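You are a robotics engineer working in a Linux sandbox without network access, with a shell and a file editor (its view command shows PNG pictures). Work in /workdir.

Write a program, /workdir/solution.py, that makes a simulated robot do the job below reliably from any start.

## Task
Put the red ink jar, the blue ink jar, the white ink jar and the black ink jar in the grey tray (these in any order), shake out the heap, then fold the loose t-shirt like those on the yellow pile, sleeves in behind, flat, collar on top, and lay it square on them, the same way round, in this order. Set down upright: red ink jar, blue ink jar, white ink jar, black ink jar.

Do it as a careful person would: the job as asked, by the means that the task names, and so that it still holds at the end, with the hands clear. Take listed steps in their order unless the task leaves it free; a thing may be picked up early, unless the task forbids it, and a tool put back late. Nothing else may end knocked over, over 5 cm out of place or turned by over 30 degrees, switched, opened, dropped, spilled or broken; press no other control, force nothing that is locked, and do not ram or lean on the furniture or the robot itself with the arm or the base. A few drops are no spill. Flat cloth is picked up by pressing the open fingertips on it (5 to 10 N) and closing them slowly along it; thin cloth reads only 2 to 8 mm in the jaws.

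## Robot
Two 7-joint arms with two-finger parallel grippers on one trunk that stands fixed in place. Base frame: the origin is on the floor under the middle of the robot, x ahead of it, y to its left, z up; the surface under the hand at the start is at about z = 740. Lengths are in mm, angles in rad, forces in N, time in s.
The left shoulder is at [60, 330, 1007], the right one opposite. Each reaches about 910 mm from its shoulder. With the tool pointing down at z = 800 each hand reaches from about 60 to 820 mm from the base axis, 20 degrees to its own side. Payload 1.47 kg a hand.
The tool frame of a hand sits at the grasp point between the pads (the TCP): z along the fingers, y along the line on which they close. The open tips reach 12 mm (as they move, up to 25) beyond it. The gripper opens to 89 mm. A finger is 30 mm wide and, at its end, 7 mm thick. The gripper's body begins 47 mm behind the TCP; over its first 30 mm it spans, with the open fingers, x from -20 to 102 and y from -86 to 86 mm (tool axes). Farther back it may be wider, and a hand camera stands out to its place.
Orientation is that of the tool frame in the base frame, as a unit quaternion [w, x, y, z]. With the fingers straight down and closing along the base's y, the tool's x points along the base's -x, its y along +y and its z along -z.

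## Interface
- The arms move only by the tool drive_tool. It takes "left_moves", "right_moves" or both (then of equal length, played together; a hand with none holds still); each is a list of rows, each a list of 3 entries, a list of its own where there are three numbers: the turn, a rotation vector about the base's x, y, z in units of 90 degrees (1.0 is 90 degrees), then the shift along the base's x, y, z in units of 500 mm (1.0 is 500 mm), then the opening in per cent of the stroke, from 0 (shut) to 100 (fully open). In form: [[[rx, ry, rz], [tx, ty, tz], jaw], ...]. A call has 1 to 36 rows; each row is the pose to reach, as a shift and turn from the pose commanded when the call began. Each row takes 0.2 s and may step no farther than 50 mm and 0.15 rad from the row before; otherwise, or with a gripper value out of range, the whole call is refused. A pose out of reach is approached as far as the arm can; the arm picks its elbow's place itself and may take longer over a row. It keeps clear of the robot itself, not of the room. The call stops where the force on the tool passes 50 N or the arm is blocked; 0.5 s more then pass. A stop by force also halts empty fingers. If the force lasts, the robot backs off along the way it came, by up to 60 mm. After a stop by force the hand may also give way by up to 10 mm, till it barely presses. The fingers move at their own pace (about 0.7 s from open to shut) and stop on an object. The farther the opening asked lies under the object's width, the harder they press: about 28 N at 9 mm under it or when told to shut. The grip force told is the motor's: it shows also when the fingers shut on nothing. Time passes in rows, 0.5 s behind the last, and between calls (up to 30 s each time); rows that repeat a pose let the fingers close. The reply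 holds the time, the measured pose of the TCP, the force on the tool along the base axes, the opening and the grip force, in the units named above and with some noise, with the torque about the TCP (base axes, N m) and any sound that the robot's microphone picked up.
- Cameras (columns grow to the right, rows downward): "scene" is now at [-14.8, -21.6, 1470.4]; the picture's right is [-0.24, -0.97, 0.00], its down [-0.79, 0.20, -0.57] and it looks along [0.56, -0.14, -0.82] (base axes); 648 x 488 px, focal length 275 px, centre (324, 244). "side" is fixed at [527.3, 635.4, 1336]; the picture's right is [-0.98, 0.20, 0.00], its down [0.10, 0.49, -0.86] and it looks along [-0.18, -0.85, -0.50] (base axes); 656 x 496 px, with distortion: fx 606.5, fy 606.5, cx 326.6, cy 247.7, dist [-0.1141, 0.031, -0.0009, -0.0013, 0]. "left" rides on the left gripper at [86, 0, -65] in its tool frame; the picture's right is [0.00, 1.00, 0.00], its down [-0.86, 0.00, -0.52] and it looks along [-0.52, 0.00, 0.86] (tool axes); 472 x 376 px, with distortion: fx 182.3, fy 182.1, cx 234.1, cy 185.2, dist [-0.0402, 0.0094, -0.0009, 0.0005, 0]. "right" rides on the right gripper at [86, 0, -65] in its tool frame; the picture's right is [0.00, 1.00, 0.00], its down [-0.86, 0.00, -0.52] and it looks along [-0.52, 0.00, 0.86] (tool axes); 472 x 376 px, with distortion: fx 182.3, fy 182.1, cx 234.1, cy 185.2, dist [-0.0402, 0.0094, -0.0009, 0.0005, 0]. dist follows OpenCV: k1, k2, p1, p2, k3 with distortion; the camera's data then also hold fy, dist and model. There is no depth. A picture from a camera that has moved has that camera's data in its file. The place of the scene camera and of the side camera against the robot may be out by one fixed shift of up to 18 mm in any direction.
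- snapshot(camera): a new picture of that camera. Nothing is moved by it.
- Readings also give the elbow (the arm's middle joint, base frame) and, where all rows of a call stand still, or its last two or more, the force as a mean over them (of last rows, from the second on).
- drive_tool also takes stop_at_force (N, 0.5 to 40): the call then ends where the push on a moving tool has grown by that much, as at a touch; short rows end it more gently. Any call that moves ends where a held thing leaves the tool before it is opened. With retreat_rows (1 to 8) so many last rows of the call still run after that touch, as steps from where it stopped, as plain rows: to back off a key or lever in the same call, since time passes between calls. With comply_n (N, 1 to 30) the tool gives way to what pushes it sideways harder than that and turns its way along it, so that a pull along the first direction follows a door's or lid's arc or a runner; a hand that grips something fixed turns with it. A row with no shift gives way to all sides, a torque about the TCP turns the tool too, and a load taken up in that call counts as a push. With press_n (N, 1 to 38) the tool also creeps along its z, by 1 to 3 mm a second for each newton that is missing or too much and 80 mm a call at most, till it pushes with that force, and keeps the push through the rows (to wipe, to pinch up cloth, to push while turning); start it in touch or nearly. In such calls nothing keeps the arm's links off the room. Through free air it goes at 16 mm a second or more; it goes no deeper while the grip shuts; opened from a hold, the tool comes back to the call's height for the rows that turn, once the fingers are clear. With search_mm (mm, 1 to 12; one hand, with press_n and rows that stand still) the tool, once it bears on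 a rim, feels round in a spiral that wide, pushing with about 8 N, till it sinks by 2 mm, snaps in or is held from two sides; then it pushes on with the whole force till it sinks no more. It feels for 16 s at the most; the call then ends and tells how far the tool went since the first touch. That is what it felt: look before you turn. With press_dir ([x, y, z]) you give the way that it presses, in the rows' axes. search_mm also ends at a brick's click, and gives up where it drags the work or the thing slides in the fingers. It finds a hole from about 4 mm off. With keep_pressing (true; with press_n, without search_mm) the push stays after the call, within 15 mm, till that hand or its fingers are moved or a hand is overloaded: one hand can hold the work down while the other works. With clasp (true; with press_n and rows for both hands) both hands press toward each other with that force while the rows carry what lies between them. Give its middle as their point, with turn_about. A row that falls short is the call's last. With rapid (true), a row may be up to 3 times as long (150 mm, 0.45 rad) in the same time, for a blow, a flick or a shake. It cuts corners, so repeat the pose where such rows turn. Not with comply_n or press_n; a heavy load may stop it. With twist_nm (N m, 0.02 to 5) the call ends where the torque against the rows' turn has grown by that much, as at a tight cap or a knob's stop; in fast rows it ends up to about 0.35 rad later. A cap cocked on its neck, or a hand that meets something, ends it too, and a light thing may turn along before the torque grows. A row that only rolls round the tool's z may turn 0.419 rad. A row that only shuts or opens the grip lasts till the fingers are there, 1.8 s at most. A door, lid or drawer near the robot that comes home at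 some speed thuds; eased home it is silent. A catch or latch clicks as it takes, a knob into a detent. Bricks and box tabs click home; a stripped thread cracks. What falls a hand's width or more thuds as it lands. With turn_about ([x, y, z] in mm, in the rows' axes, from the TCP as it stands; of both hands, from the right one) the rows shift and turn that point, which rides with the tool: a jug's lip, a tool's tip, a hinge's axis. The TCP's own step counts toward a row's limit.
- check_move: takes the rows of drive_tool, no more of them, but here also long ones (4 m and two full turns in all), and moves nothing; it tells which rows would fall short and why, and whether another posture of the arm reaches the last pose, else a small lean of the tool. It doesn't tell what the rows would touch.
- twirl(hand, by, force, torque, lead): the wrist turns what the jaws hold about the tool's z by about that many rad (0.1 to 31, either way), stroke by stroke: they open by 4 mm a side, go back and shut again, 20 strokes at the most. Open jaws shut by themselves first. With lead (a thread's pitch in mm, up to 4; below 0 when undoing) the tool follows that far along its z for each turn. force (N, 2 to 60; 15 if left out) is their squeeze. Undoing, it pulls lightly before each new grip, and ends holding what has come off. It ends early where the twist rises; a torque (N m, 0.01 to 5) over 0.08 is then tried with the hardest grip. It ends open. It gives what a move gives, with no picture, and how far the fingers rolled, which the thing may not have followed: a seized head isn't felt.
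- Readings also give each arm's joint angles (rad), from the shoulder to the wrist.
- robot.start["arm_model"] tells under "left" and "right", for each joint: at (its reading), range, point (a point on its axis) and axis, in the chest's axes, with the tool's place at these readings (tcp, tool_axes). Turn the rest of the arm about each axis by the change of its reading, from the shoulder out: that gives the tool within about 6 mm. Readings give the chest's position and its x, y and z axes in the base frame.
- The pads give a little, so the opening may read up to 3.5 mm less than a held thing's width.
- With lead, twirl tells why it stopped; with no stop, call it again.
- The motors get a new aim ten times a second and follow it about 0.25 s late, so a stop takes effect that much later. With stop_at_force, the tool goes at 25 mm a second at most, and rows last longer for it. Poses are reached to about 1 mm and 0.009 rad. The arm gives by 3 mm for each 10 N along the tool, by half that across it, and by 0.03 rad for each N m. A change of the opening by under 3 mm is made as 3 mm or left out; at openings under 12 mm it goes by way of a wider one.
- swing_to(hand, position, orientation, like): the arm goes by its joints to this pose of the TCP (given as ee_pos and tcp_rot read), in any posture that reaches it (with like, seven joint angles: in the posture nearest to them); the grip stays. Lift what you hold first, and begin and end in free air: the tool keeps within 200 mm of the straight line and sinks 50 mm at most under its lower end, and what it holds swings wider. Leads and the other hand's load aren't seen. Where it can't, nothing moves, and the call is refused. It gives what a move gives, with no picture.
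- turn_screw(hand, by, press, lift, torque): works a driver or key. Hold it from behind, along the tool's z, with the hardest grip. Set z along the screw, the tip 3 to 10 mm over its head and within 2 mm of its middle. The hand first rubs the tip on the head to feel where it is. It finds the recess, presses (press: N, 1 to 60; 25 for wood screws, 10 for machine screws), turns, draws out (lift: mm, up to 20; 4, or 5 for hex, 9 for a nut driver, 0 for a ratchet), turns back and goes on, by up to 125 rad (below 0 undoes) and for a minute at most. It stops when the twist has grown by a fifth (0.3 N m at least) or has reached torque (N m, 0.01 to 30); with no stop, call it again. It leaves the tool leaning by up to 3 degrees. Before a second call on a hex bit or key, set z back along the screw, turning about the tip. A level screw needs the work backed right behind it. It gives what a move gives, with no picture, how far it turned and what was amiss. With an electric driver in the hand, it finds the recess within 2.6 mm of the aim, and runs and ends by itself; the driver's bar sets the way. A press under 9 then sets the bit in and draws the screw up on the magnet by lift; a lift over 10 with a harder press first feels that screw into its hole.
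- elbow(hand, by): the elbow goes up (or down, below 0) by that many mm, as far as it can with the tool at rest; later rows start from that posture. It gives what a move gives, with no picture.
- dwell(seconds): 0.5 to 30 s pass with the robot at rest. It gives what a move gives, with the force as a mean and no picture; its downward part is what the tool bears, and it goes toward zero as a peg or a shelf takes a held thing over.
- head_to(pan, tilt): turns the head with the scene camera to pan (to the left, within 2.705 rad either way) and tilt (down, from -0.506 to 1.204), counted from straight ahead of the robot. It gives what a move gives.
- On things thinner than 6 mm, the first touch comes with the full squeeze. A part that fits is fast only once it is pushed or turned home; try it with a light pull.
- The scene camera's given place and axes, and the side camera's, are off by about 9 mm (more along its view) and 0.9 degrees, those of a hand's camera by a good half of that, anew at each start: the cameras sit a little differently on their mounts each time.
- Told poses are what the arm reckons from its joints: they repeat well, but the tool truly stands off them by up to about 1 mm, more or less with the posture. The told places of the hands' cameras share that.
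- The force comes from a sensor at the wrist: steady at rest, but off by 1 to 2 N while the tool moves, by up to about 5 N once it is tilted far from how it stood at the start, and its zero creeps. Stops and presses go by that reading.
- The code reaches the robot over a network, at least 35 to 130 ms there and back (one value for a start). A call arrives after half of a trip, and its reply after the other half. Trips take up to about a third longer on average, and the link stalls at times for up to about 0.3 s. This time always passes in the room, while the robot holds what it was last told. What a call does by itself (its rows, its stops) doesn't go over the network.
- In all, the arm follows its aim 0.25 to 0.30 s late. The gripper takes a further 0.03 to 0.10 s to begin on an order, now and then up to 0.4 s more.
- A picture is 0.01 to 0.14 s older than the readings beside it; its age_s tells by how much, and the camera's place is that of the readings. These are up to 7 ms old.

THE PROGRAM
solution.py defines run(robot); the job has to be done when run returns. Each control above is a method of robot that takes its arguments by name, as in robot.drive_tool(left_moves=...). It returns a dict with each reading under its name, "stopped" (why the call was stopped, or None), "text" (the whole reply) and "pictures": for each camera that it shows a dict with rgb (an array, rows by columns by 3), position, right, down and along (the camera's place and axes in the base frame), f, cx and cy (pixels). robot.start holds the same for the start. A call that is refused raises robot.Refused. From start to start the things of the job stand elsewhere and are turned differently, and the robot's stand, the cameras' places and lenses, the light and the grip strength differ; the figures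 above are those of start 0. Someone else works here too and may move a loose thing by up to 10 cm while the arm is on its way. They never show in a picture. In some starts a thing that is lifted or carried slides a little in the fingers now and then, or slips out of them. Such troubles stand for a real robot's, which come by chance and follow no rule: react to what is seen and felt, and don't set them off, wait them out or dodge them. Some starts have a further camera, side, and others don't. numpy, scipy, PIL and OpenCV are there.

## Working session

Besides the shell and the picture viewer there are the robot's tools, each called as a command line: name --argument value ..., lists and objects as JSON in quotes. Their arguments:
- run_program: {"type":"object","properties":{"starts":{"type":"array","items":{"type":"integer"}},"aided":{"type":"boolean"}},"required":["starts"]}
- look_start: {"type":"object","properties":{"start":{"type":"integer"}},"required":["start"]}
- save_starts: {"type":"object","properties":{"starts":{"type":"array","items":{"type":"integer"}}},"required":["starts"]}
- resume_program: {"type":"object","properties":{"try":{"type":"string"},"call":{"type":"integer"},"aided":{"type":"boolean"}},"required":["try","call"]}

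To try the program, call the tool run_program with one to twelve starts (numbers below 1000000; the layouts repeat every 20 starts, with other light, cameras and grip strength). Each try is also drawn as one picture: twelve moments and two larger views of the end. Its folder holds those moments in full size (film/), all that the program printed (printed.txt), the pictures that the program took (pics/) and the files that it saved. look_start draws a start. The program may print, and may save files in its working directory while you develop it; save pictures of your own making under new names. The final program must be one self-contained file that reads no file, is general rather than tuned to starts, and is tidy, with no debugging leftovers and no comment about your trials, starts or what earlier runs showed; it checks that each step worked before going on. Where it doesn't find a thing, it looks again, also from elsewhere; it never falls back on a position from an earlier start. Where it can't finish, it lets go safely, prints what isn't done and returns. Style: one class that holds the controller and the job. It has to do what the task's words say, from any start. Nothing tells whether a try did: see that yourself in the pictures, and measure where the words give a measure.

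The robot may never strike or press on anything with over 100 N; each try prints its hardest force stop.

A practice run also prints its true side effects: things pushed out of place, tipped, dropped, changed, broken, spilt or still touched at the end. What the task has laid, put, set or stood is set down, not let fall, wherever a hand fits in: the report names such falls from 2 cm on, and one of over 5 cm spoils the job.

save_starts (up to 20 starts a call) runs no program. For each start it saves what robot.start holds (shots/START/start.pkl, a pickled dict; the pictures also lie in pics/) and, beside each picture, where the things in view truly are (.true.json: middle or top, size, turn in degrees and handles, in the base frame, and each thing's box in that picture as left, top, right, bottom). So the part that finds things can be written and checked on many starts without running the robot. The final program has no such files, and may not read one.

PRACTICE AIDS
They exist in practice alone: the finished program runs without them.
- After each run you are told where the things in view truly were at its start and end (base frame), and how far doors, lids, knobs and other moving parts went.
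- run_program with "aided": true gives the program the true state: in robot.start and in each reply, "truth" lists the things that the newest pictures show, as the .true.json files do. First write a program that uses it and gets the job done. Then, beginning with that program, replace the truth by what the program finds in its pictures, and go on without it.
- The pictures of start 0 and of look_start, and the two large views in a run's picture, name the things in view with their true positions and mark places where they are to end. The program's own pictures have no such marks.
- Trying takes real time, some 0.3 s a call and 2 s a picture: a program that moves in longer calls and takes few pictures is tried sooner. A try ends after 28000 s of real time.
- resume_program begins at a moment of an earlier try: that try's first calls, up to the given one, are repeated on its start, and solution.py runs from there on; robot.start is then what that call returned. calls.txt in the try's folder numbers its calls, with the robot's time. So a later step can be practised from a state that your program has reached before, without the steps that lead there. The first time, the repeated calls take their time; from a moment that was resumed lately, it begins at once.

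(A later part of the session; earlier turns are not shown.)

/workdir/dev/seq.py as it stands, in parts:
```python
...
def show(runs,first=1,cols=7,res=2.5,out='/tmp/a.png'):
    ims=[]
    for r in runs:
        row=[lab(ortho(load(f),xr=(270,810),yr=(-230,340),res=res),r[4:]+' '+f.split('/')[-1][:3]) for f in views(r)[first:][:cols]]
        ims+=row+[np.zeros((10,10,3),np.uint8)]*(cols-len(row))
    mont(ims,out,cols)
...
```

```bash
cd /workdir; cat src/d_pile.py src/e_shake.py
```

```text
    # ---------------------------------------------------------------------- pile

    @staticmethod
    def shows_print(piece):
        return min(len(piece["red"]), len(piece["blue"])) * PIXEL ** 2 > 30

    def find_pile(self):
        """The rough place of the pile: the piece of cloth that shows the most of a print."""
        for spot in ((520, 330), (520, 120), (680, 400), (420, 500)):
            picture = self.look_from("left", self.viewpoint("left", np.add(spot, [60, 0]), 420, lean=(10, 0)))
            pieces = [piece for piece in self.cloth_pieces(picture, self.table["left"] + 35, spot, 400)
                      if self.shows_print(piece) and not piece["cut"]]
            if pieces:
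                return max(pieces, key=lambda piece: len(piece["print"]))["centre"]
        return None

    def find_sails(self, picture, centre, z):
        pieces = [piece for piece in self.cloth_pieces(picture, z, centre, 170) if self.shows_print(piece)]
        return [pieces[0][colour].mean(0) for colour in ("red", "blue")] if pieces else None

    def rectangle(self, piece, ahead):
        """The rectangle of a folded shirt whose collar lies roughly toward `ahead`."""
        outline, centre = piece["outline"], piece["centre"]
        stations, right, left = self.profile(outline, centre, ahead, self.left_of(ahead), -75, 65)
        across, near, _ = self.profile(outline, centre, self.left_of(ahead), ahead, -60, 60)
        slope = np.mean([self.fit_line(stations, right)[0], self.fit_line(stations, left)[0],
                         -self.fit_line(across, near)[0]])
        ahead = self.unit(ahead + slope * self.left_of(ahead))
        aside = self.left_of(ahead)
        _, right, left = np.median(self.profile(outline, centre, ahead, aside, -75, 65), 1)
        _, near, far = self.profile(outline, centre, aside, ahead, -70, 70)
        near, far = np.median(near), np.percentile(far, 85)
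        return {"centre": centre + aside * (left + right) / 2 + ahead * (near + far) / 2, "ahead": ahead,
                "width": left - right, "length": far - near}

    def folded_shirt(self, centre, z):
        """Look straight down on a folded shirt that shows its print, and measure it."""
        for offset in ((25, 0), (-20, 40), (70, -40)):
            picture = self.look_from("left", self.viewpoint("left", centre + offset, 330, lean=(12, 0)))
            pieces = [piece for piece in self.cloth_pieces(picture, z, centre, 250)
                      if self.shows_print(piece) and not piece["cut"]]
            if pieces:
                piece = min(pieces, key=lambda piece: np.linalg.norm(piece["centre"] - centre))
                ahead = self.heading(self.bearing(piece["red"].mean(0) - piece["blue"].mean(0)) - 90)
                return dict(piece, **self.rectangle(piece, self.rectangle(piece, ahead)["ahead"]))
        return None

    def measure_pile(self):
        """Feel the pile's height, correct the left camera on its print, and measure it."""
        for _ in range(3):
            centre = self.find_pile()
            if centre is None:
                return False
            top = self.touch("left", centre, 45)
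            if top and self.calibrate("left", centre, top, lambda picture: self.find_sails(picture, centre, top)):
                self.pile = self.folded_shirt(centre, top - 8)
            if self.pile:
                self.pile["top"] = top
                return True
        return False

    def find_lane(self):
        """The y of the line between the pile and the tray along which the open shirt has room, sleeves near."""
        def room(points):
            return np.where(points[:, 0] < 480, SLEEVE_REACH, HEM_WIDTH[1] / 2)
        pile = self.pile_footprint(0)
        return (np.min(pile[:, 1] - room(pile)) + 2 * np.max(self.tray_side[:, 1] + room(self.tray_side))) / 3

    def pile_footprint(self, margin):
        ahead = self.pile["ahead"] * (self.pile["length"] / 2 + margin)
        aside = self.left_of(self.pile["ahead"]) * (self.pile["width"] / 2 + margin)
        return self.pile["centre"] + np.array([ahead + aside, ahead - aside, -ahead - aside, aside - ahead])

    # --------------------------------------------------------- handling of cloth

    def holds_cloth(self, hands):
        return all(0.6 < self.opening(hand) < 16 for hand in hands)

    def pinch(self, grasps, jaw=36.0, height=0.0, over=70.0):
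        """Press the open fingertips on cloth and close them.  A grasp is the spot where they meet,
        the yaw, the lean, and the side from which one finger sweeps in while the other stays."""
        approach, close = {}, {}
        for hand, (spot, yaw, lean, sweep) in grasps.items():
            start = spot + sweep * jaw / 2
            approach[hand] = [self.tips_at(hand, start, z, yaw, lean, jaw) for z in (over, height + 14)]
            close[hand] = ([self.tips_at(hand, start, z, yaw, lean, jaw) for z in (height + 7, height, height)]
                           + [self.tips_at(hand, spot, height, yaw, lean)] * 3)
        if self.move(approach, FAST) and self.move(close) and self.holds_cloth(grasps):
            return True
        self.let_go(dict.fromkeys(grasps, np.zeros(2)))
        return False

    def edge_grasp(self, hand, edge, outward, near_yaw, bite=BITE, lean=(0, 0)):
        lean = self.reach_lean(hand, edge, lean=lean, line=self.left_of(outward), most=32)
        return edge - outward * bite, self.yaw_along(outward, near_yaw), lean, outward

    def let_go(self, ways, jaw=30.0, back=10.0):
        """Open the fingers and draw each hand away to the side on which the cloth's edge is to fall."""
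        paths = {}
        for hand, way in ways.items():
            xy, height = self.tips(hand)
            stages = [(xy + way * (jaw / 2 + away), height + rise) for away, rise in ((0, 1), (0, 1), (back, 22), (back, 65))]
            paths[hand] = [self.tips_at(hand, *stage, self.aim[hand][3], self.reach_lean(hand, *stage, self.aim[hand][4:6]), jaw)
                           for stage in stages]
        self.move(paths)

    def take_edge(self, grasps, turn, **options):
        """Pinch both ends of an edge that is turned by an angle from lying across the lane."""
        self.grip_yaw = {hand: grasp[1] - turn for hand, grasp in grasps.items()}
        return self.pinch(grasps, **options)

    def set_down(self):
        """After a mishap: lower what the hands still hold onto the lane and let go of it."""
        self.raise_elbows()
        holders = [hand for hand in HANDS if self.holds_cloth([hand])]
        if len(holders) == 1:
            hand = holders[0]
            xy = np.array([540, self.lane - SIDE[hand] * 30])
            self.travel(**{hand: self.tips_at(hand, xy, max(self.tips(hand)[1], 100), self.aim[hand][3])})
            self.move({hand: [self.tips_at(hand, xy, 25, self.aim[hand][3])]})
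        elif holders:
            half = min(np.linalg.norm(self.tips("left")[0] - self.tips("right")[0]) / 2, 170)
            self.sweep([self.holding((520, self.lane), height, half) for height in (max(self.tips("left")[1], 100), 25)])
        self.let_go(dict.fromkeys(holders or HANDS, np.zeros(2)))

    def holding(self, middle, height, half, turn=0.0, lean=0.0):
        """Poses of both hands on an edge that is turned by an angle from lying across the lane."""
        poses = {}
        for hand in HANDS:
            xy = np.array(middle) + SIDE[hand] * half * self.heading(90 + turn)
            tilt = self.reach_lean(hand, xy, height, lean * self.heading(turn))
            poses[hand] = self.tips_at(hand, xy, height, self.grip_yaw[hand] + turn, tilt)
        return poses

    def sweep(self, stages, step=45.0):
        """Take both hands through their stages; True if they got through and still hold the cloth."""
        return self.move({hand: [stage[hand] for stage in stages] for hand in HANDS}, step) and self.holds_cloth(HANDS)

    def look_at_shirt(self, z=3.0):
        """The loose shirt as seen from above, or None."""
        for offset in ((0, 0), (-70, 0), (70, -60), (20, 110)):
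            spot = np.array([550, self.lane]) + offset
            picture = self.look_from("left", self.viewpoint("left", spot, 530, lean=(11, 0)))
            pieces = self.cloth_pieces(picture, self.table["left"] + z, spot, 420, self.pile_footprint(12))
            if pieces and not pieces[0]["cut"]:
                return pieces[0]
        return None

    # --------------------------------------------------------------- shaking out

    def corners(self, outline):
        """Indices of the convex corners of an outline that runs counter-clockwise."""
        before = np.roll(outline, 24, 0) - outline
        after = np.roll(outline, -24, 0) - outline
        angle = (self.bearing(before.T) - self.bearing(after.T)) % 360
        sharpest = np.min([np.roll(angle, shift) for shift in range(-14, 15)], 0)
        return np.flatnonzero((angle == sharpest) & (angle < 130))

    def find_hem(self, shirt):
        """The hem's two corners, counter-clockwise, if it lies free: a straight edge between square corners."""
        outline = shirt["outline"]
        corners = self.corners(outline)
        best, hem = 1.0, None
        for first in corners:
            rolled = np.roll(outline, -first, 0)
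            for last in (corners - first) % len(outline):
                chord = rolled[last] - rolled[0]
                if not HEM_WIDTH[0] < np.linalg.norm(chord) < HEM_WIDTH[1]:
                    continue
                inward = self.left_of(self.unit(chord))
                bow = np.abs((rolled[:last] - rolled[0]) @ inward).max()
                sides = (rolled[-40] - rolled[0], rolled[(last + 40) % len(rolled)] - rolled[last])
                skew = max(np.degrees(np.arccos(np.clip(self.unit(side) @ inward, -1, 1))) for side in sides)
                if max(bow / 28, skew / 35) < best:
                    best, hem = max(bow / 28, skew / 35), (rolled[0], rolled[last])
        return hem

    def shirt_frame(self, origin, along, **sizes):
        """A shirt's frame: the hem's middle, the way to the collar, and the way across toward the robot's left."""
        along = self.unit(along)
        return dict(sizes, origin=origin, along=along, across=self.left_of(along) * np.sign(along[0]))

    def flat_frame(self, shirt, hem):
        """The frame of a shirt that lies open, with its half width and its length; else None."""
        frame = self.shirt_frame(np.mean(hem, 0), self.left_of(hem[1] - hem[0]))
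        stations, low, high = self.profile(shirt["outline"], frame["origin"], frame["along"], frame["across"], 15, 200)
        if len(stations) < 35:
            return None
        slope, offset = self.fit_line(stations, (low + high) / 2)
        frame = self.shirt_frame(self.place(frame, offset, 0), frame["along"] + slope * frame["across"],
                                 half=np.median(high - low) / 2)
        frame["length"] = ((shirt["outline"] - frame["origin"]) @ frame["along"]).max()
        _, low, high = self.profile(shirt["outline"], frame["origin"], frame["along"], frame["across"], 15, frame["length"] - 80)
        whole = min(-low.max(), high.min()) > frame["half"] - 16 and 2 * frame["half"] > HEM_WIDTH[0] + 25
        return frame if whole and SHIRT_LENGTH[0] < frame["length"] < SHIRT_LENGTH[1] else None

    def far_ends(self, shirt, across):
        """The two points of the shirt that lie farthest apart on the free table; or, with `across`, the point
        that lies farthest from the line between those and the one of them that is farther from it."""
        outline = shirt["outline"]
        points = outline[np.abs(outline[:, 1] - self.lane) < SLEEVE_REACH - 10][::3]
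        spans = np.linalg.norm(points[:, None] - points, axis=-1)
        ends = points[list(np.unravel_index(spans.argmax(), spans.shape))]
        if not across:
            return ends
        third = points[np.abs((points - ends[0]) @ self.left_of(ends[1] - ends[0])).argmax()]
        return third, max(ends, key=lambda end: np.linalg.norm(end - third))

    def print_side(self, shirt, left):
        """1 if the print shows with its red sail toward `left`, -1 if the other way round, 0 if it does not show."""
        return self.shows_print(shirt) and np.sign((shirt["red"].mean(0) - shirt["blue"].mean(0)) @ left)

    def stretch_by_ends(self, ends):
        """Take two ends of the shirt, lift them and draw them apart till it is taut; returns half the span."""
        line, bite = self.unit(ends[0] - ends[1]), 38
        turn = (self.bearing(line) + 90) % 360 - 180
        grasps = {hand: self.edge_grasp(hand, end, SIDE[hand] * line, 180 + turn, bite) for hand, end in zip(HANDS, ends)}
        if not self.take_edge(grasps, turn, jaw=bite + 7, height=3, over=130):
            return None
        middle, half = np.mean(ends, 0), max(np.linalg.norm(ends[0] - ends[1]) / 2 - bite, 110)
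        if self.sweep([self.holding(middle + ([520, self.lane] - middle) * part, 280 * part ** 0.5, half, turn * (1 - part))
                       for part in (0.25, 0.5, 0.75, 1)], 80):
            self.raise_elbows()
            self.move({hand: [self.shifted(hand, dy=SIDE[hand] * (270 - half))] for hand in HANDS}, 5, stop_at_force=2.5)
            if self.holds_cloth(HANDS):
                return (self.tips("left")[0][1] - self.tips("right")[0][1]) / 2 - 5
        self.set_down()
        return None

    def spread_by_ends(self, ends, red_side=np.zeros(2)):
        """Stretch and shake the shirt between two of its ends and lay it on its face: along the lane if the head's
        camera sees it facing the robot, else across it, so that the hem can be taken with the other hands."""
        ends = sorted(ends, key=lambda xy: -self.bearing(xy))
        half = self.stretch_by_ends(ends)
        if half is None:
            return
        pieces = self.cloth_pieces(self.snapshot("scene"), self.table["left"] + 220, (520, self.lane), 170)
        facing = (bool(pieces) and self.print_side(pieces[0], [0, 1])) or red_side @ (ends[0] - ends[1])
        self.log('  facing', facing, round(half))
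        P = self.P
        if facing >= 0:
            turn, first, last = 0, np.array([690, self.lane]), np.array([390, self.lane])
            if P.get('away'):
                first, last = np.array([385, self.lane]), np.array([675, self.lane])
            stages = [self.holding(first, height, half) for height in (365, 365, 305, 365, 365)]
        else:
            turn, last = 90, np.array([510, max(self.lane - 110, -45)])
            first = last + [0, P.get('siderun', 130)]
            stages = [self.holding((520, self.lane), height, half) for height in (365, 305, 365, 365)]
            stages += [self.holding(first, 330, half - 20, angle) for angle in (30, 60, 90, 90)]
        stages += [self.holding(first + (last - first) * part, 315 - 305 * part, half - 20 * max(part, turn > 0), turn)
                   for part in (0, 0.14, 0.28, 0.42, 0.56, 0.7, 0.83, 0.93, 1)]
        if self.sweep(stages, 80):
            self.let_go({hand: SIDE[hand] * self.heading(turn + 90) for hand in HANDS}, back=0)
        else:
            self.set_down()

    def lay_out_by_hem(self, corners, outward):
        """Hang the shirt from the corners of its hem, shake it, and draw it out along the lane."""
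        line = self.unit(corners[0] - corners[1])
        turn = (self.bearing(line) + 90) % 360 - 180
        grasps = {hand: self.edge_grasp(hand, corner - SIDE[hand] * line * 14, outward, (90 if turn > 25 else 270) + turn)
                  for hand, corner in zip(HANDS, corners)}
        if not self.take_edge(grasps, turn):
            return
        middle, half = np.mean(corners, 0), np.linalg.norm(corners[0] - corners[1]) / 2 - 13
        lifted = self.sweep([self.holding(middle + ([540, self.lane] - middle) * part, 5 + 260 * part, half, turn * (1 - part))
                             for part in (0.25, 0.5, 0.75, 1)], 90)
        self.raise_elbows()
        stations = {1: [(570, 465), (570, 425), (570, 465), (570, 465), (510, 465), (460, 465), (410, 465), (377, 455), (353, 445),
                        (330, 435), (330, 435), (340, 417), (350, 400), (385, 372)],
                    2: [(400, 465), (400, 425), (400, 465), (400, 465), (377, 455), (353, 445), (330, 435), (330, 435), (340, 417), (350, 400), (385, 372)],
                    3: [(600, 465), (600, 425), (600, 465), (600, 465), (560, 400), (500, 350), (430, 340), (360, 350), (330, 400),
                        (330, 435), (330, 435), (340, 417), (350, 400), (385, 372)]}[self.P.get('hang', 1)]
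        stations += [(420 + 270 * i / 7, 345 - 295 * i / 7) for i in range(8)] + [(712, 28), (733, 7)]
        if lifted and self.sweep([self.holding((x, self.lane), height, half, lean=10) for x, height in stations], 90):
            self.let_go(dict.fromkeys(HANDS, np.array([1.0, 0.0])))
        else:
            self.set_down()

    def shake_out(self):
        """Work the heap until the shirt lies open along the lane, face down and with its collar near."""
        spreads, hung = 0, False
        for _ in range(10):
            shirt = self.look_at_shirt()
            if shirt is None:
                return None
            hem = self.find_hem(shirt)
            if hem is None:
                self.spread_by_ends(self.far_ends(shirt, across=spreads % 3 > 0))
                spreads, hung = spreads + 1, False
                continue
            left = self.unit(hem[0] - hem[1])
            outward = self.left_of(left)
            face_up = self.print_side(shirt, left) > 0
            frame = self.flat_frame(shirt, hem) if hung and not self.shows_print(shirt) else None
            if frame and frame["along"][0] < -0.97:
                return shirt, frame
            corners = hem if face_up else hem[::-1]
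            hung = self.bearing(corners[0]) > self.bearing(corners[1]) - 3
            if hung:
                self.lay_out_by_hem(corners, outward)
            else:
                top = shirt["outline"][(hem[0] - shirt["outline"]) @ outward > 120]
                self.spread_by_ends(top[[(top @ left).argmax(), (top @ left).argmin()]], corners[0] - corners[1])
        return None
```

```bash
cd /workdir; cat src/f_fold.py; echo ------; cat dev/x.py dev/params.py dev/hook.py dev/build.sh
```

```text
    # ------------------------------------------------------------------- folding

    @staticmethod
    def place(frame, across, along):
        return frame["origin"] + across * frame["across"] + along * frame["along"]

    def arc(self, hand, grasp, end, lean, rise, rows, early=1):
        """Poses that carry pinched cloth over a fold, low enough to leave it slack."""
        start, yaw, first_lean, _ = grasp
        peak = 0.375 * np.linalg.norm(end - start)
        poses = []
        for part in np.arange(1, rows + 1) / rows:
            done = (part + np.sin(np.pi * part / 2) ** 2) / 2
            poses.append(self.tips_at(hand, start + (end - start) * done, peak * np.sin(np.pi * part) + rise * part,
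                                      yaw, first_lean + (lean - first_lean) * min(1, early * done)))
        return poses

    def reach_out(self, shirt, frame, side):
        """How far the outline reaches to one side, at stations from the hem to the shoulder."""
        stations, _, reach = self.profile(shirt["outline"], frame["origin"], frame["along"], side * frame["across"], 15, 375)
        return stations, reach

    def side_fold(self, hand, frame, side, reach, station, crease, lean):
        """A grasp at a side of the shirt, and the arc that folds it in about a crease."""
        outward, ahead = side * frame["across"], -frame["along"]
        grasp = self.edge_grasp(hand, self.place(frame, side * reach, station), outward, 180, lean=ahead * (lean @ ahead))
        end = grasp[0] - outward * 2 * (reach - BITE - crease)
        lean = self.reach_lean(hand, end - 30 * outward, lean=lean, line=ahead)
        return grasp, self.arc(hand, grasp, end, lean, 7 if hand == "left" else 12, 8, early=4)

    def fold_side(self, shirt, frame, side):
        """Fold one side in: the right hand takes the sleeve and makes room, then the left one takes the hem's corner."""
        stations, reach = self.reach_out(shirt, frame, side)
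        tip = reach[stations > 250].max()
        sleeve = np.median(stations[(stations > 250) & (reach > tip - 6)])
        outward, crease = side * frame["across"], self.P.get('crease', 87)
        self.log('  ends', round(tip), round(sleeve), np.median(reach[stations < 40]).round())
        cuff, cuff_arc = self.side_fold("right", frame, side, tip - 3, sleeve, crease - self.P.get('scor', 7), self.P.get('sflip', 20) * (side > 0) * outward)
        corner, corner_arc = self.side_fold("left", frame, side, np.median(reach[stations < 40]), 18, crease + self.P.get('hcor', 4),
                                            -22 * frame["along"])
        self.travel(left=self.rest_pose("left") + [0, 110 * (side + 1), 0, 0, 0, 0, 0])
        if not self.pinch({"right": cuff}):
            return False
        self.move({"right": cuff_arc[1:2]})
        self.move({"left": [self.tips_at("left", corner[0], 150, *corner[1:3], 36)]}, FAST)
        if not self.pinch({"left": corner}):
            self.move({"right": [cuff_arc[0], self.tips_at("right", cuff[0], 8, *cuff[1:3])]})
            self.let_go({"right": outward})
            return False
        self.move({"left": corner_arc, "right": cuff_arc[1:2] + cuff_arc[1:]})
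        self.let_go(dict.fromkeys(HANDS, -outward))
        return True

    def refit(self, shirt, frame, side):
        """The frame again, from the hem and a side that is still open."""
        stations, _, reach = self.profile(shirt["outline"], frame["origin"], frame["along"], side * frame["across"], 25, 200)
        slope, offset = self.fit_line(stations, side * (reach - frame["half"]))
        frame = dict(frame, **self.shirt_frame(self.place(frame, offset, 0), frame["along"] + slope * frame["across"]))
        hem = np.median(self.profile(shirt["outline"], frame["origin"], side * frame["across"], frame["along"], 0, 130)[1])
        return dict(frame, origin=self.place(frame, 0, hem))

    def strip_frame(self, shirt, frame):
        """The frame of the strip that is left when both sides are folded in."""
        stations, low, high = self.profile(shirt["outline"], frame["origin"], frame["along"], frame["across"], 20, 380)
        self.log('  strip', low[::12].round().tolist(), high[::12].round().tolist())
        slope, offset = self.fit_line(stations, (low + high) / 2)
        frame = self.shirt_frame(self.place(frame, offset, 0), frame["along"] + slope * frame["across"],
                                 half=np.median(high - low) / 2, spread=np.ptp(high - low))
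        _, hem, collar = self.profile(shirt["outline"], frame["origin"], frame["across"], frame["along"], -70, 70)
        return dict(frame, origin=self.place(frame, 0, np.median(hem)), length=np.percentile(collar, 85) - np.median(hem))

    def fold_in_half(self, shirt, frame):
        """Carry the strip's collar over to its hem, so that the part with the collar is as long as the pile."""
        outward = frame["along"]
        crease = frame["length"] - self.pile["length"] - self.P.get('longer', 30)
        grasps = {}
        for hand in HANDS:
            across = SIDE[hand] * max(frame["half"] - 22, 64)
            ends = self.profile(shirt["outline"], frame["origin"], frame["across"], frame["along"], across - 10, across + 10)
            edge = self.place(frame, across, np.median(ends[2]))
            grasps[hand] = self.edge_grasp(hand, edge, outward, 180 + 90 * SIDE[hand], bite=self.P.get('hbite', 24))
        if not self.pinch(grasps, jaw=44, height=1):
            return False
        paths = {}
        for hand, grasp in grasps.items():
            end = grasp[0] - 2 * outward * ((grasp[0] - frame["origin"]) @ outward - crease)
            lean = self.reach_lean(hand, end - 30 * outward, lean=-outward * self.P.get('hlean', 25), line=outward)
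            paths[hand] = self.arc(hand, grasp, end, lean, 12, 12)
        self.move(paths)
        self.let_go(dict.fromkeys(HANDS, -outward), 35)
        return True

    def misfit(self, packet):
        """How far a folded shirt is from the pile's size or from a rectangle, as a share of what is allowed."""
        offsets = packet["outline"] - packet["centre"]
        beyond = max(np.abs(offsets @ packet["ahead"]).max() - packet["length"] / 2,
                     np.abs(offsets @ self.left_of(packet["ahead"])).max() - packet["width"] / 2)
        self.log('  misfit', round(beyond), round(packet['width']), round(packet['length']))
        return max(abs(packet["width"] - self.pile["width"]) / 25, abs(packet["length"] - self.pile["length"]) / 25, beyond / 15)

    def fold(self, shirt, frame):
        """Fold both sides onto the back and then the collar over; returns the folded shirt if it is neat."""
        for side in (-1, 1):
            for _ in range(3):
                folded = self.fold_side(shirt, frame, side)
                shirt = self.look_at_shirt(5)
                if shirt is None:
                    return None
                if folded:
                    break
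                frame = self.refit(shirt, frame, side)
            frame = self.refit(shirt, frame, 1) if side < 0 else self.strip_frame(shirt, frame)
            reach = self.reach_out(shirt, frame, side)[1]
            self.log('side', side, folded, reach[::9].round().tolist(), self.brief(frame), self.tr())
            if np.abs(reach - self.pile["width"] / 2).max() > self.P.get('tol', 40):
                return None
        for _ in range(3):
            folded = self.fold_in_half(shirt, frame)
            shirt = self.look_at_shirt(15 if folded else 5)
            if shirt is None:
                return None
            if folded:
                packet = dict(shirt, **self.rectangle(shirt, self.rectangle(shirt, -frame["along"])["ahead"]))
                self.log('half', self.brief(packet), self.tr())
                return packet if self.print_side(packet, [0, 1]) > 0 and self.misfit(packet) < self.P.get('neat', 3) else None
            frame = self.strip_frame(shirt, frame)
        return None

    # --------------------------------------------------------- laying on the pile

    def lay_on_pile(self, packet, base=0.0):
        """Hang the folded shirt from the corners of its fold and draw it onto the pile, collar first."""
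        P, pile = self.P, self.pile
        bite, half = P.get('cbite', 28), max(packet["width"] / 2 - P.get('cin', 20), 64)
        fold = packet["centre"] - packet["ahead"] * packet["length"] / 2
        turn = self.bearing(packet["ahead"])
        grasps = {hand: self.edge_grasp(hand, fold + SIDE[hand] * half * self.left_of(packet["ahead"]), -packet["ahead"],
                                        180 + 90 * SIDE[hand], bite) for hand in HANDS}
        if not self.take_edge(grasps, turn, jaw=bite + 22, height=base + 4, over=base + 80):
            return False
        hang, top = packet["length"] - bite, pile["top"] - self.table["left"]
        high = hang + top + 25
        start = fold + packet["ahead"] * bite
        stages = [self.holding(start + packet["ahead"] * hang * 0.4 * part * (base == 0), base + (high - base) * part, half, turn, 15 * part)
                  for part in (0.1, 0.3, 0.65, 1)]
        ahead, turn = pile["ahead"], self.bearing(pile["ahead"])
        near = pile["centre"] - ahead * (packet["length"] / 2 - bite + 3)
        corner, run = near - self.left_of(ahead) * half, hang - 15
        while run > hang / 2 and not self.reaches("right", corner + ahead * run, hang + top,
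                                                  self.reach_lean("right", corner + ahead * run, hang + top, ahead * 15)):
            run -= 5
        self.log('  run', round(run), round(hang))
        stages += [self.holding(near + ahead * run, high, half, turn, 15)] * 3
        if not self.sweep(stages):
            self.set_down()
            return False
        stages = []
        for part in np.arange(0, 11) / 10:
            bulge = P.get('bulge', 0.3) * part * (1 - part)
            stages.append(self.holding(near + ahead * min(run, hang * (1 - part - bulge)), top + 4 + hang * (1 - part + bulge), half, turn,
                                       15 + (P.get('drop', 20) - 15) * part))
        self.sweep(stages)
        self.let_go(dict.fromkeys(HANDS, -ahead), 30, back=P.get('back', 15))
        return True

------


    def run(self):
        P = self.P
        self.state.update(self.robot.head_to(pan=0.1, tilt=0.85))
        self.log('table', self.feel_table(), self.table)
        self.log('jars', self.put_jars_in_tray(), self.mount['right'].round(2))
        self.log('pile', self.measure_pile(), self.mount['left'].round(2), self.brief(self.pile), self.tr('folded yellow t-shirt'))
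        self.lane = self.find_lane()
        self.log('lane', self.lane)
        if P.get('dry'):
            return self.dry_run()
        shirt, frame = self.shake_out()
        self.log('flat', self.brief(frame), self.tr())
        packet = self.fold(shirt, frame)
        ok = self.lay_on_pile(packet)
        res = self.folded_shirt(self.pile['centre'], self.pile['top'] + 15)
        self.log('laid', ok, self.brief(res), res and self.misfit(res), self.tr(), self.tr('folded yellow t-shirt'))
        self.look_from('right', self.viewpoint('right', self.pile['centre'] + [-20, -300], 150, 260, (6, 62)))
        self.travel()

PARAMS = {
 0: dict(), 1: dict(away=1), 2: dict(hang=2), 3: dict(away=1, hang=2), 5: dict(hang=3), 8: dict(away=1, hang=3),
 10: dict(sflip=0), 16: dict(away=1, sflip=0),
 4: dict(), 6: dict(hang=2), 9: dict(hang=3), 13: dict(siderun=200),
}

import time, traceback
LOG = open('log.txt', 'w')
IDS={(408, -345): 0, (468, -407): 1, (432, -324): 2, (428, -320): 3, (353, -299): 4, (393, -345): 5, (446, -400): 6, (425, -429): 7, (431, -424): 8, (425, -476): 9, (463, -398): 10, (485, -378): 11, (415, -372): 12, (456, -426): 13, (412, -423): 14, (429, -416): 15, (407, -400): 16, (401, -409): 17, (461, -427): 18, (376, -270): 19}
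class Dev(Job):
    def __init__(self, robot):
        self.t0 = time.time(); self.truth = {}; self.calls = 0
        super().__init__(robot)
        p = robot.start['right_ee_pos']
        self.k = min(IDS.items(), key=lambda kv: np.hypot(kv[0][0]-p[0], kv[0][1]-p[1]))[1]
        self.P = PARAMS.get(self.k, {})
    def log(self, *a): print(f"[{self.state['time_s']:.1f} w{time.time()-self.t0:.0f}]", *a, file=LOG, flush=True)
    def brief(self, d): return None if d is None else {k: np.round(v, 3 if k in ('ahead','along') else 1).tolist() for k, v in d.items() if np.size(v) <= 2 and k not in ('across','cut','red','blue','print')}
    def tr(self, name='yellow t-shirt'):
        t = self.truth.get(name); return t and {k: v for k, v in t.items() if k not in ('name', 'box')}
    def shot(self, what): self.snapshot('scene'); self.snapshot('side'); self.log(what, self.tr())
    def snapshot(self, camera):
        p = super().snapshot(camera)
        for t in self.state.get('truth', []): self.truth[t['name']] = t
        return p
    def play(self, tracks, options):
        import sys
        if self.dry:
            for h, t in tracks.items():
                for p in t: p[2] = max(p[2], 895)
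        ok = super().play(tracks, options)
        f = sys._getframe(1); names = []
        while f and len(names) < 2:
            if f.f_code.co_name not in ('move', '<genexpr>', 'sweep'): names.append(f.f_code.co_name)
            f = f.f_back
        self.watch(names)
        if not ok or names[0] not in ('look_from','travel','touch') or self.dry:
            self.log('   ', '<'.join(names), 'ok' if ok else 'SHORT', *[f"| {h[0].upper()} {self.measured(h, self.aim[h][3], 0)[:6].round().astype(int).tolist()} F{np.round(self.state[h+'_ft_force'],1).tolist()} o{self.state[h+'_opening']} g{self.state[h+'_grip_force']} E{np.round(self.state[h+'_elbow']).astype(int).tolist()}" + (f" J{np.round(self.state[h+'_joint angles'],1).tolist()}" if self.dry or not ok else '') + ('' if ok else f" want {t[-1][:6].round().astype(int).tolist()}") for h, t in tracks.items()], (self.state['stopped'] or '')[:110], '' if ok or self.state['stopped'] else self.state['text'][:200].replace('\n', ' '))
        return ok
    dry = False
    hard = ''
    def watch(self, where):
        import re
        m = re.search(r'hardest press[^:]*: (\d+)', self.state.get('text', ''))
        if m and m.group(1) != self.hard: self.hard = m.group(1); self.log('    HARD', self.hard, where, [np.round(self.state[h+'_elbow']).tolist() for h in HANDS])
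    def swing(self, hand, goal):
        t = self.state['time_s']; super().swing(hand, goal); self.watch('swing')
        err = np.linalg.norm(self.measured(hand, goal[3], 0)[:6] - goal[:6])
        self.log('    swing', 'ok' if err < 3 else 'SHORT', hand[0], goal[:6].round().astype(int).tolist(), round(err, 1), round(self.state['time_s'] - t, 1), np.round(self.state[hand+'_elbow']).astype(int).tolist(), np.round(self.state[hand+'_joint angles'], 1).tolist(), self.state['stopped'] or '')
    def raise_elbows(self):
        b = [np.round(self.state[h+'_elbow']).tolist() for h in HANDS]; t = self.state['time_s']
        super().raise_elbows()
        if self.state['time_s'] != t: self.log('    ELBOW', b, [np.round(self.state[h+'_elbow']).tolist() for h in HANDS], round(self.state['time_s']-t, 1))
    def dry_run(self):
        self.dry = True
        self.holds_cloth = lambda hands: True
        half=[(160,0),(160,250),(190,262),(240,332),(178,365),(50,421),(0,402)]
        pts=half+[(-u,a) for u,a in half[-2::-1]]
        L = self.lane
        def mk(o,al):
            al=np.array(al,float); ac=np.array([al[1],-al[0]]); Q=np.array([np.array(o)+u*ac+a*al for u,a in pts])
            return {'outline':np.concatenate([np.linspace(Q[i],Q[(i+1)%len(Q)],int(np.linalg.norm(Q[i]-Q[(i+1)%len(Q)])/1.5),endpoint=False) for i in range(len(Q))])}
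        look = lambda: self.look_from("left", self.viewpoint("left", (550, self.lane), 530, lean=(11, 0)))
        mv = self.move
        def move(paths, step=45.0, **o):
            if o.get('stop_at_force') == 2.5: return mv({h: [self.pose(self.aim[h][0], L + SIDE[h]*210, *self.aim[h][2:4])] for h in HANDS})
            return mv(paths, step, **o)
        self.move = move
        self.cloth_pieces = lambda *a: []
        A = lambda *a: np.array(a, float)
        look()
        if self.P['dry'] == 'B':
            self.spread_by_ends([A(470, L+130), A(600, L-60)], A(0, -1)); look()
            self.lay_out_by_hem([A(350, 150), A(670, 150)], A(0, 1)); look()
        else:
            self.spread_by_ends([A(470, L+130), A(600, L-60)], A(0, 1)); look()
            self.lay_out_by_hem([A(690, L+160), A(690, L-160)], A(1, 0)); look()
        s=mk((755,L),(-1,0)); f=self.flat_frame(s,Job.find_hem(self,s))
        for side in (-1, 1): self.fold_side(s, f, side); look()
        self.fold_in_half(s, dict(f, half=87)); look()
        self.lay_on_pile(dict(centre=A(675, L), ahead=A(1, 0), length=218, width=178)); look()
        self.dry = False
        self.look_from('right', self.viewpoint('right', self.pile['centre'] + [-20, -300], 150, 260, (6, 62)))
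        self.travel()
    def find_lids(self, picture, centre, half):
        l = super().find_lids(picture, centre, half)
        self.log('  lids err', {c: (xy - self.truth[c+' ink jar']['centre'][:2]).round().tolist() if c+' ink jar' in self.truth else xy.round().tolist() for c, xy in l.items()})
        return l
    def find_tray(self, picture, centre, half):
        t = super().find_tray(picture, centre, half)
        self.log('  tray', self.brief(t), self.tr('grey tray') and (self.tr('grey tray')['centre'], self.tr('grey tray')['yaw']))
        return t
    def find_hem(self, shirt):
        h = super().find_hem(shirt)
        self.log('  hem', h and np.round(h).tolist(), self.brief(shirt), self.tr())
        return h
def run(robot):
    try: Dev(robot).run()
    except Exception: print(traceback.format_exc()[-900:]); print(traceback.format_exc(), file=LOG, flush=True)
cd /workdir; cat src/[a-f]_*.py dev/x.py dev/params.py dev/hook.py > solution.py; python -m py_compile solution.py
```

```bash
cd /workdir; for f in ed lg tab seq stages view mock kmock t_mock t_wall; do echo "#### $f"; cat dev/$f.py; done
```

```text
#### ed
def sub(f,a,b):
    f='/workdir/'+f; s=open(f).read(); assert s.count(a)==1,(f,a,s.count(a)); open(f,'w').write(s.replace(a,b))
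def between(f,a,b,new):
    f='/workdir/'+f; s=open(f).read(); i=s.index(a); j=s.index(b,i) if b else len(s); open(f,'w').write(s[:i]+new+s[j:])
#### lg
import sys,re
def show(run,a,b,pat='.',w=170,drop=r' E\[[^\]]*\]| J\[[^\]]*\]| g[\d.]+'):
    on=False
    for l in open(f'/workdir/runs/{run}/log.txt'):
        l=l.rstrip()
        if re.search(a,l): on=True
        if on and re.search(pat,l):
            m=re.sub(r" w\d+\]","]",l).replace("'","").replace(', ',',').replace('np.float64','')
            m=re.sub(r'\.0(?=[\],} ])','',m); m=re.sub(r' +',' ',m); m=re.sub(drop,'',m); m=m.replace('the force on the tool changed by as much as was asked','touch').replace('; the commanded pose is now the measured one','')
            print(m[:w])
        if on and re.search(b,l): break
if __name__=='__main__':
    a=sys.argv; show(a[1],a[2],a[3],a[4] if len(a)>4 else '.',int(a[5]) if len(a)>5 else 170)
#### tab
import sys,re,ast,glob,numpy as np
def tab(run,S):
  for s in S:
    t=open(f'/workdir/runs/{run}_start{s}/log.txt').read()
    out=[]
    for key in ('flat','side -1','side 1','half','laid'):
        m=re.findall(r'\] '+key+r" .*?(\{'centre': \[[^\]]*\], 'corners.*?\})",t)
        if m: d=ast.literal_eval(m[-1]); b=780 if key=='laid' else 740; out.append(f"{key[-4:]} {d['centre'][2]-b:.0f}/{d['top_z']-b:.0f}")
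    line=f"{s:3} "+' '.join(out)
    m=re.findall(r"\] laid .*?(\{'centre': \[[^\]]*\], 'corners.*?\})",t)
    if m:
        d=ast.literal_eval(m[-1]); p=ast.literal_eval(re.findall(r"\] pile .*?(\{'area.*?\})",t)[-1]); a=np.array(p['ahead']); R=np.array([a,[-a[1],a[0]]])
        c=(np.array(d['corners'])[:,:2]-p['centre'])@R.T; n=(np.array(d['neck'][:2])-p['centre'])@R.T
        line+=f" | along {c[:,0].min():.0f}..{c[:,0].max():.0f} across {c[:,1].min():.0f}..{c[:,1].max():.0f} neck {n.round().tolist()} pile {p['width']:.0f}x{p['length']:.0f}"
    print(line,[x.replace(' ','/') for x in re.findall(r'misfit (.*)',t)])
if __name__=='__main__': tab(sys.argv[1],sys.argv[2:] or sorted(int(f.split('start')[1]) for f in glob.glob(f'/workdir/runs/{sys.argv[1]}_start*')))
#### seq
import sys; sys.path.insert(0,'/workdir/dev')
from view import *
def views(r):
    fs=[f for f in pics(r,'left') if load(f)['position'][2]>1230]
    out=[]
    for f in fs:
        p=load(f)['position']
        if abs(p[0]-550)<12: out.append(f)
    return out
def show(runs,first=1,cols=7,res=2.5,out='/tmp/a.png'):
    ims=[]
    for r in runs:
        row=[lab(ortho(load(f),xr=(270,810),yr=(-230,340),res=res),r[4:]+' '+f.split('/')[-1][:3]) for f in views(r)[first:][:cols]]
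        ims+=row+[np.zeros((10,10,3),np.uint8)]*(cols-len(row))
    mont(ims,out,cols)
if __name__=='__main__': show([f'{sys.argv[1]}_start{s}' for s in sys.argv[3:]],int(sys.argv[2]))
#### stages
import sys,re; sys.path.insert(0,'/workdir/dev')
from view import *
def show(runs,out='/tmp/a.png',res=1.9,cols=6):
    ims=[]
    for r in runs:
        row=[]
        for f in pics(r,'left')[-cols-2:]:
            p=load(f); onpile=p['position'][1]>300
            if onpile and row and last: continue
            last=onpile
            k=dict(z=795,xr=(330,690),yr=(260,600),res=res*340/500) if onpile else dict(xr=(280,810),yr=(-180,320),res=res)
            row.append(lab(ortho(p,**k),r[4:]+' '+f.split('/')[-1][:3]))
        row=row[-cols:]
        ims+=row+[np.zeros((10,10,3),np.uint8)]*(cols-len(row))
    mont(ims,out,cols)
if __name__=='__main__': show([f'{sys.argv[1]}_start{s}' for s in sys.argv[2:]])
#### view
import sys,glob,numpy as np,cv2
sys.path.insert(0,'/workdir/dev')
from cam import *; from mont import mont
def pics(d,cam=None): return [f for f in sorted(glob.glob(f'/workdir/runs/{d}/pics/*.png')) if '/000_' not in f and (cam is None or f.endswith(cam+'.png'))]
def lab(im,t): cv2.putText(im,t,(3,im.shape[0]-6),0,0.5,(255,255,0),1); return im
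def crop(f,x0,x1,y0,y1,s=1): return lab(cv2.resize(cv2.imread(f)[y0:y1,x0:x1],None,fx=s,fy=s,interpolation=cv2.INTER_CUBIC),f.split('runs/')[1].replace('pics/',''))
def orth(f,**k): return lab(ortho(load(f),**k),f.split('runs/')[1].replace('pics/',''))
#### mock
import sys; sys.path.insert(0,'/workdir/dev'); sys.path.insert(0,'/workdir')
import numpy as np, os
from view import *
from scipy.spatial.transform import Rotation as Rot
os.makedirs('/tmp/mock',exist_ok=True); os.chdir('/tmp/mock')
import solution
class Mock:
    class Refused(Exception): pass
    def __init__(s,k=0):
        s.start=start(k); s.st=dict(s.start); s.t=0; s.pics=[]; s.cloth=3.0
    def drive_tool(s,left_moves=None,right_moves=None,rapid=False,**kw):
        for h,m in (('left',left_moves),('right',right_moves)):
            if m is None: continue
            assert 1<=len(m)<=36
            p0=np.array(s.st[h+'_ee_pos'],float); w,x,y,z=s.st[h+'_tcp_rot']; r0=Rot.from_quat([x,y,z,w]); pp,rp=p0,r0
            for r,t,j in m:
                p=p0+np.array(t)*500; R=Rot.from_rotvec(np.array(r)*np.pi/2)*r0
                assert np.linalg.norm(p-pp)<=(150 if rapid else 50) and (R*rp.inv()).magnitude()<=(.45 if rapid else .15),(h,p-pp,(R*rp.inv()).magnitude())
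                fz=R.apply([0,0,1]); w_=p-fz*247-[60,330 if h=='left' else -330,1007]; d=np.hypot(w_@fz,np.linalg.norm(np.cross(w_,fz))-76)
                if d>s.worst: print('   far',h,p.round(),round(d))
                pp,rp=p,R
            x,y,z,w=rp.as_quat(); s.st[h+'_ee_pos']=pp; s.st[h+'_tcp_rot']=[w,x,y,z]; s.st[h+'_opening']=max(j*.89,s.cloth)
        s.st['time_s']+=0.2*len(left_moves or right_moves)+0.6
        return dict(s.st,stopped=None)
    worst=642
    def snapshot(s,camera): return dict(s.st,pictures={camera:s.pics.pop(0) if s.pics else s.start['pictures'][camera]})
    def swing_to(s,hand,position,orientation,like):
        s.st[hand+'_ee_pos']=np.array(position); s.st[hand+'_tcp_rot']=orientation; s.st['time_s']+=2; s.st['text']=''
        if s.verbose: print('   swing',hand,np.round(position),np.round(like,2))
        return dict(s.st,stopped=None)
    verbose=False
    def elbow(s,**k): return dict(s.st)
    def head_to(s,**k): return dict(s.st)
def P(p): return dict(p,mount=np.zeros(6),free=np.ones(p['rgb'].shape[:2],np.uint8))
#### kmock
from mock import *
import kin, sys
class KMock(Mock):
    """joints follow by least-norm steps; notes the worst elbow y of the right arm"""
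    def __init__(s,k=0):
        super().__init__(k); s.q={h:np.array(s.start[h+'_joint angles'],float) for h in ('left','right')}; s.ev=[]; s.start['arm_model']=kin.S['arm_model']
    def note(s,h,q,what):
        E=kin.fk(h,q,True)[2][3]; s.st[h+'_elbow']=E; s.st[h+'_joint angles']=q
        f=sys._getframe(2); n=[]
        while f and len(n)<3:
            if f.f_code.co_name not in ('move','<genexpr>','sweep','play','swing','travel'): n.append(f.f_code.co_name)
            f=f.f_back
        s.ev.append((h,E,q.copy(),what+':'+'<'.join(n[:2])))
    def drive_tool(s,left_moves=None,right_moves=None,**kw):
        for h,m in (('left',left_moves),('right',right_moves)):
            if m is None: continue
            p0=np.array(s.st[h+'_ee_pos'],float); w,x,y,z=s.st[h+'_tcp_rot']; r0=Rot.from_quat([x,y,z,w]); pp,rp=p0,r0
            for r,t,j in m:
                p=p0+np.array(t)*500; R=Rot.from_rotvec(np.array(r)*np.pi/2)*r0
                for a in (.33,.66,1): s.q[h]=kin.ik(h,pp+(p-pp)*a,Rot.from_rotvec((R*rp.inv()).as_rotvec()*a)*rp,s.q[h],8)[0]
                s.note(h,s.q[h],'rows'); pp,rp=p,R
        return super().drive_tool(left_moves,right_moves,**kw)
    def swing_to(s,hand,position,orientation,like):
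        q0=s.q[hand]; q1=np.array(like)
        for a in np.linspace(.1,1,10): s.note(hand,q0+(q1-q0)*a,'swing')
        p=kin.fk(hand,q1)[0]
        if np.linalg.norm(p-position)>3 or (np.abs(q1)>3.05).any(): print('BAD like',hand,np.round(position),np.round(like,2))
        s.q[hand]=q1; return super().swing_to(hand,position,orientation,like)
    def report(s,n=4):
        w={}
        for h,E,q,what in s.ev[10:]:
            if h=='right' and (what not in w or E[1]<w[what][0][1]): w[what]=(E.round(),q.round(1))
        for k,v in sorted(w.items(),key=lambda kv:kv[1][0][1])[:n]: print('   ',k,*v)
#### t_mock
import sys; sys.path.insert(0,'/workdir/dev')
from mock import *
for d,c,a in (('A',(505,425),3),('B',(519,421),29),('B',(497,436),-11)):
    J=solution.Dev(Mock(0)); J.P={'dry':d}; J.lane=60; J.travel()
    J.pile=dict(centre=np.array(c,float),ahead=J.heading(a),top=780,length=206,width=177)
    J.dry_run(); print(d,J.state['time_s'])
#### t_wall
import sys; sys.path.insert(0,'/workdir/dev')
from kmock import *
import json,glob,time
np.set_printoptions(suppress=True,linewidth=200)
for k in map(int,sys.argv[1:]):
    tr={t['name'].split()[0]:t for f in glob.glob(f'/workdir/shots/{k}/pics/*scene.true.json') for t in json.load(open(f))['things'] if 'ink jar' in t['name'] or t['name']=='grey tray'}
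    M=KMock(k); M.worst=700; J=solution.Job(M); J.log=lambda *a:0; J.P={}
    lids={c:np.array(tr[c]['centre'][:2]) for c in solution.JAR_COLOURS}; c=np.array(tr['grey']['centre'][:2]); a=tr['grey']['yaw']
    tray=dict(centre=c,angle=a,corners=np.array([c+2**.5*J.heading(a+45+90*q)*75 for q in range(4)]))
    J.find_lids=lambda *a:dict(lids); J.find_tray=lambda *a:tray; J.holds_jar=lambda:True; J.lid_marks=lambda *a:None
    cal=J.calibrate; J.calibrate=lambda *a:cal(*a) or True
    cj=J.carry_jar
    def carry(xy,slot,others):
        n=min(lids,key=lambda n:np.linalg.norm(lids[n]-xy)); r=cj(xy,slot,list(others)); lids[n]=slot; return r
    J.carry_jar=carry; J.jar_stands_at=lambda xy:J.touch('right',xy,50) or True
    t=time.time(); J.travel(); M.ev=[]; print(k,J.put_jars_in_tray(),round(M.st['time_s'])); M.report()
```

```bash
cd /workdir; python - <<'E'
import sys; sys.path.insert(0,'dev')
from seq import *
show([f'012_start{s}' for s in (0,5,2,4,6)],first=1,cols=8,res=2.4)
E
python dev/tab.py 012
```

```text
  0 flat 4/26 e -1 6/33 de 1 8/38 half 15/38 laid 16/44 | along -103..115 across -85..87 neck [116.0, -6.0] pile 177x211 ['3/170/222', '5/177/221']
  1 flat 6/44 e -1 6/37 de 1 9/37 half 16/45 laid 18/45 | along -102..98 across -88..84 neck [108.0, -10.0] pile 178x212 ['5/178/212', '6/192/211']
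  2 flat 5/30 e -1 6/33 de 1 8/38 []
  3 flat 5/34 e -1 6/34 de 1 6/34 []
  4 flat 5/31 e -1 6/27 de 1 8/41 half 15/39 laid 16/39 | along -111..110 across -79..83 neck [106.0, -17.0] pile 176x211 ['4/177/219', '3/177/224']
  5 flat 4/30 e -1 6/36 de 1 8/46 half 16/52 laid 18/44 | along -102..106 across -90..83 neck [106.0, -14.0] pile 175x210 ['5/178/212', '4/178/212']
  6 flat 5/32 e -1 6/32 de 1 8/50 half 16/47 laid 17/45 | along -101..103 across -87..89 neck [109.0, -15.0] pile 177x211 ['6/176/218', '10/174/222']
  8 flat 5/32 e -1 6/32 de 1 9/51 half 16/45 laid 17/41 | along -104..97 across -81..89 neck [111.0, 2.0] pile 177x212 ['3/175/217', '6/183/217']
  9 flat 5/36 e -1 5/36 []
 10  []
 13 flat 5/32 e -1 6/38 de 1 8/42 half 17/49 laid 17/43 | along -94..106 across -88..83 neck [103.0, -16.0] pile 178x212 ['5/166/209', '7/171/208']
 16 flat 5/31 e -1 7/33 de 1 9/35 half 17/50 laid 18/42 | along -101..105 across -89..83 neck [115.0, -10.0] pile 177x212 ['4/184/209', '7/196/216']
```

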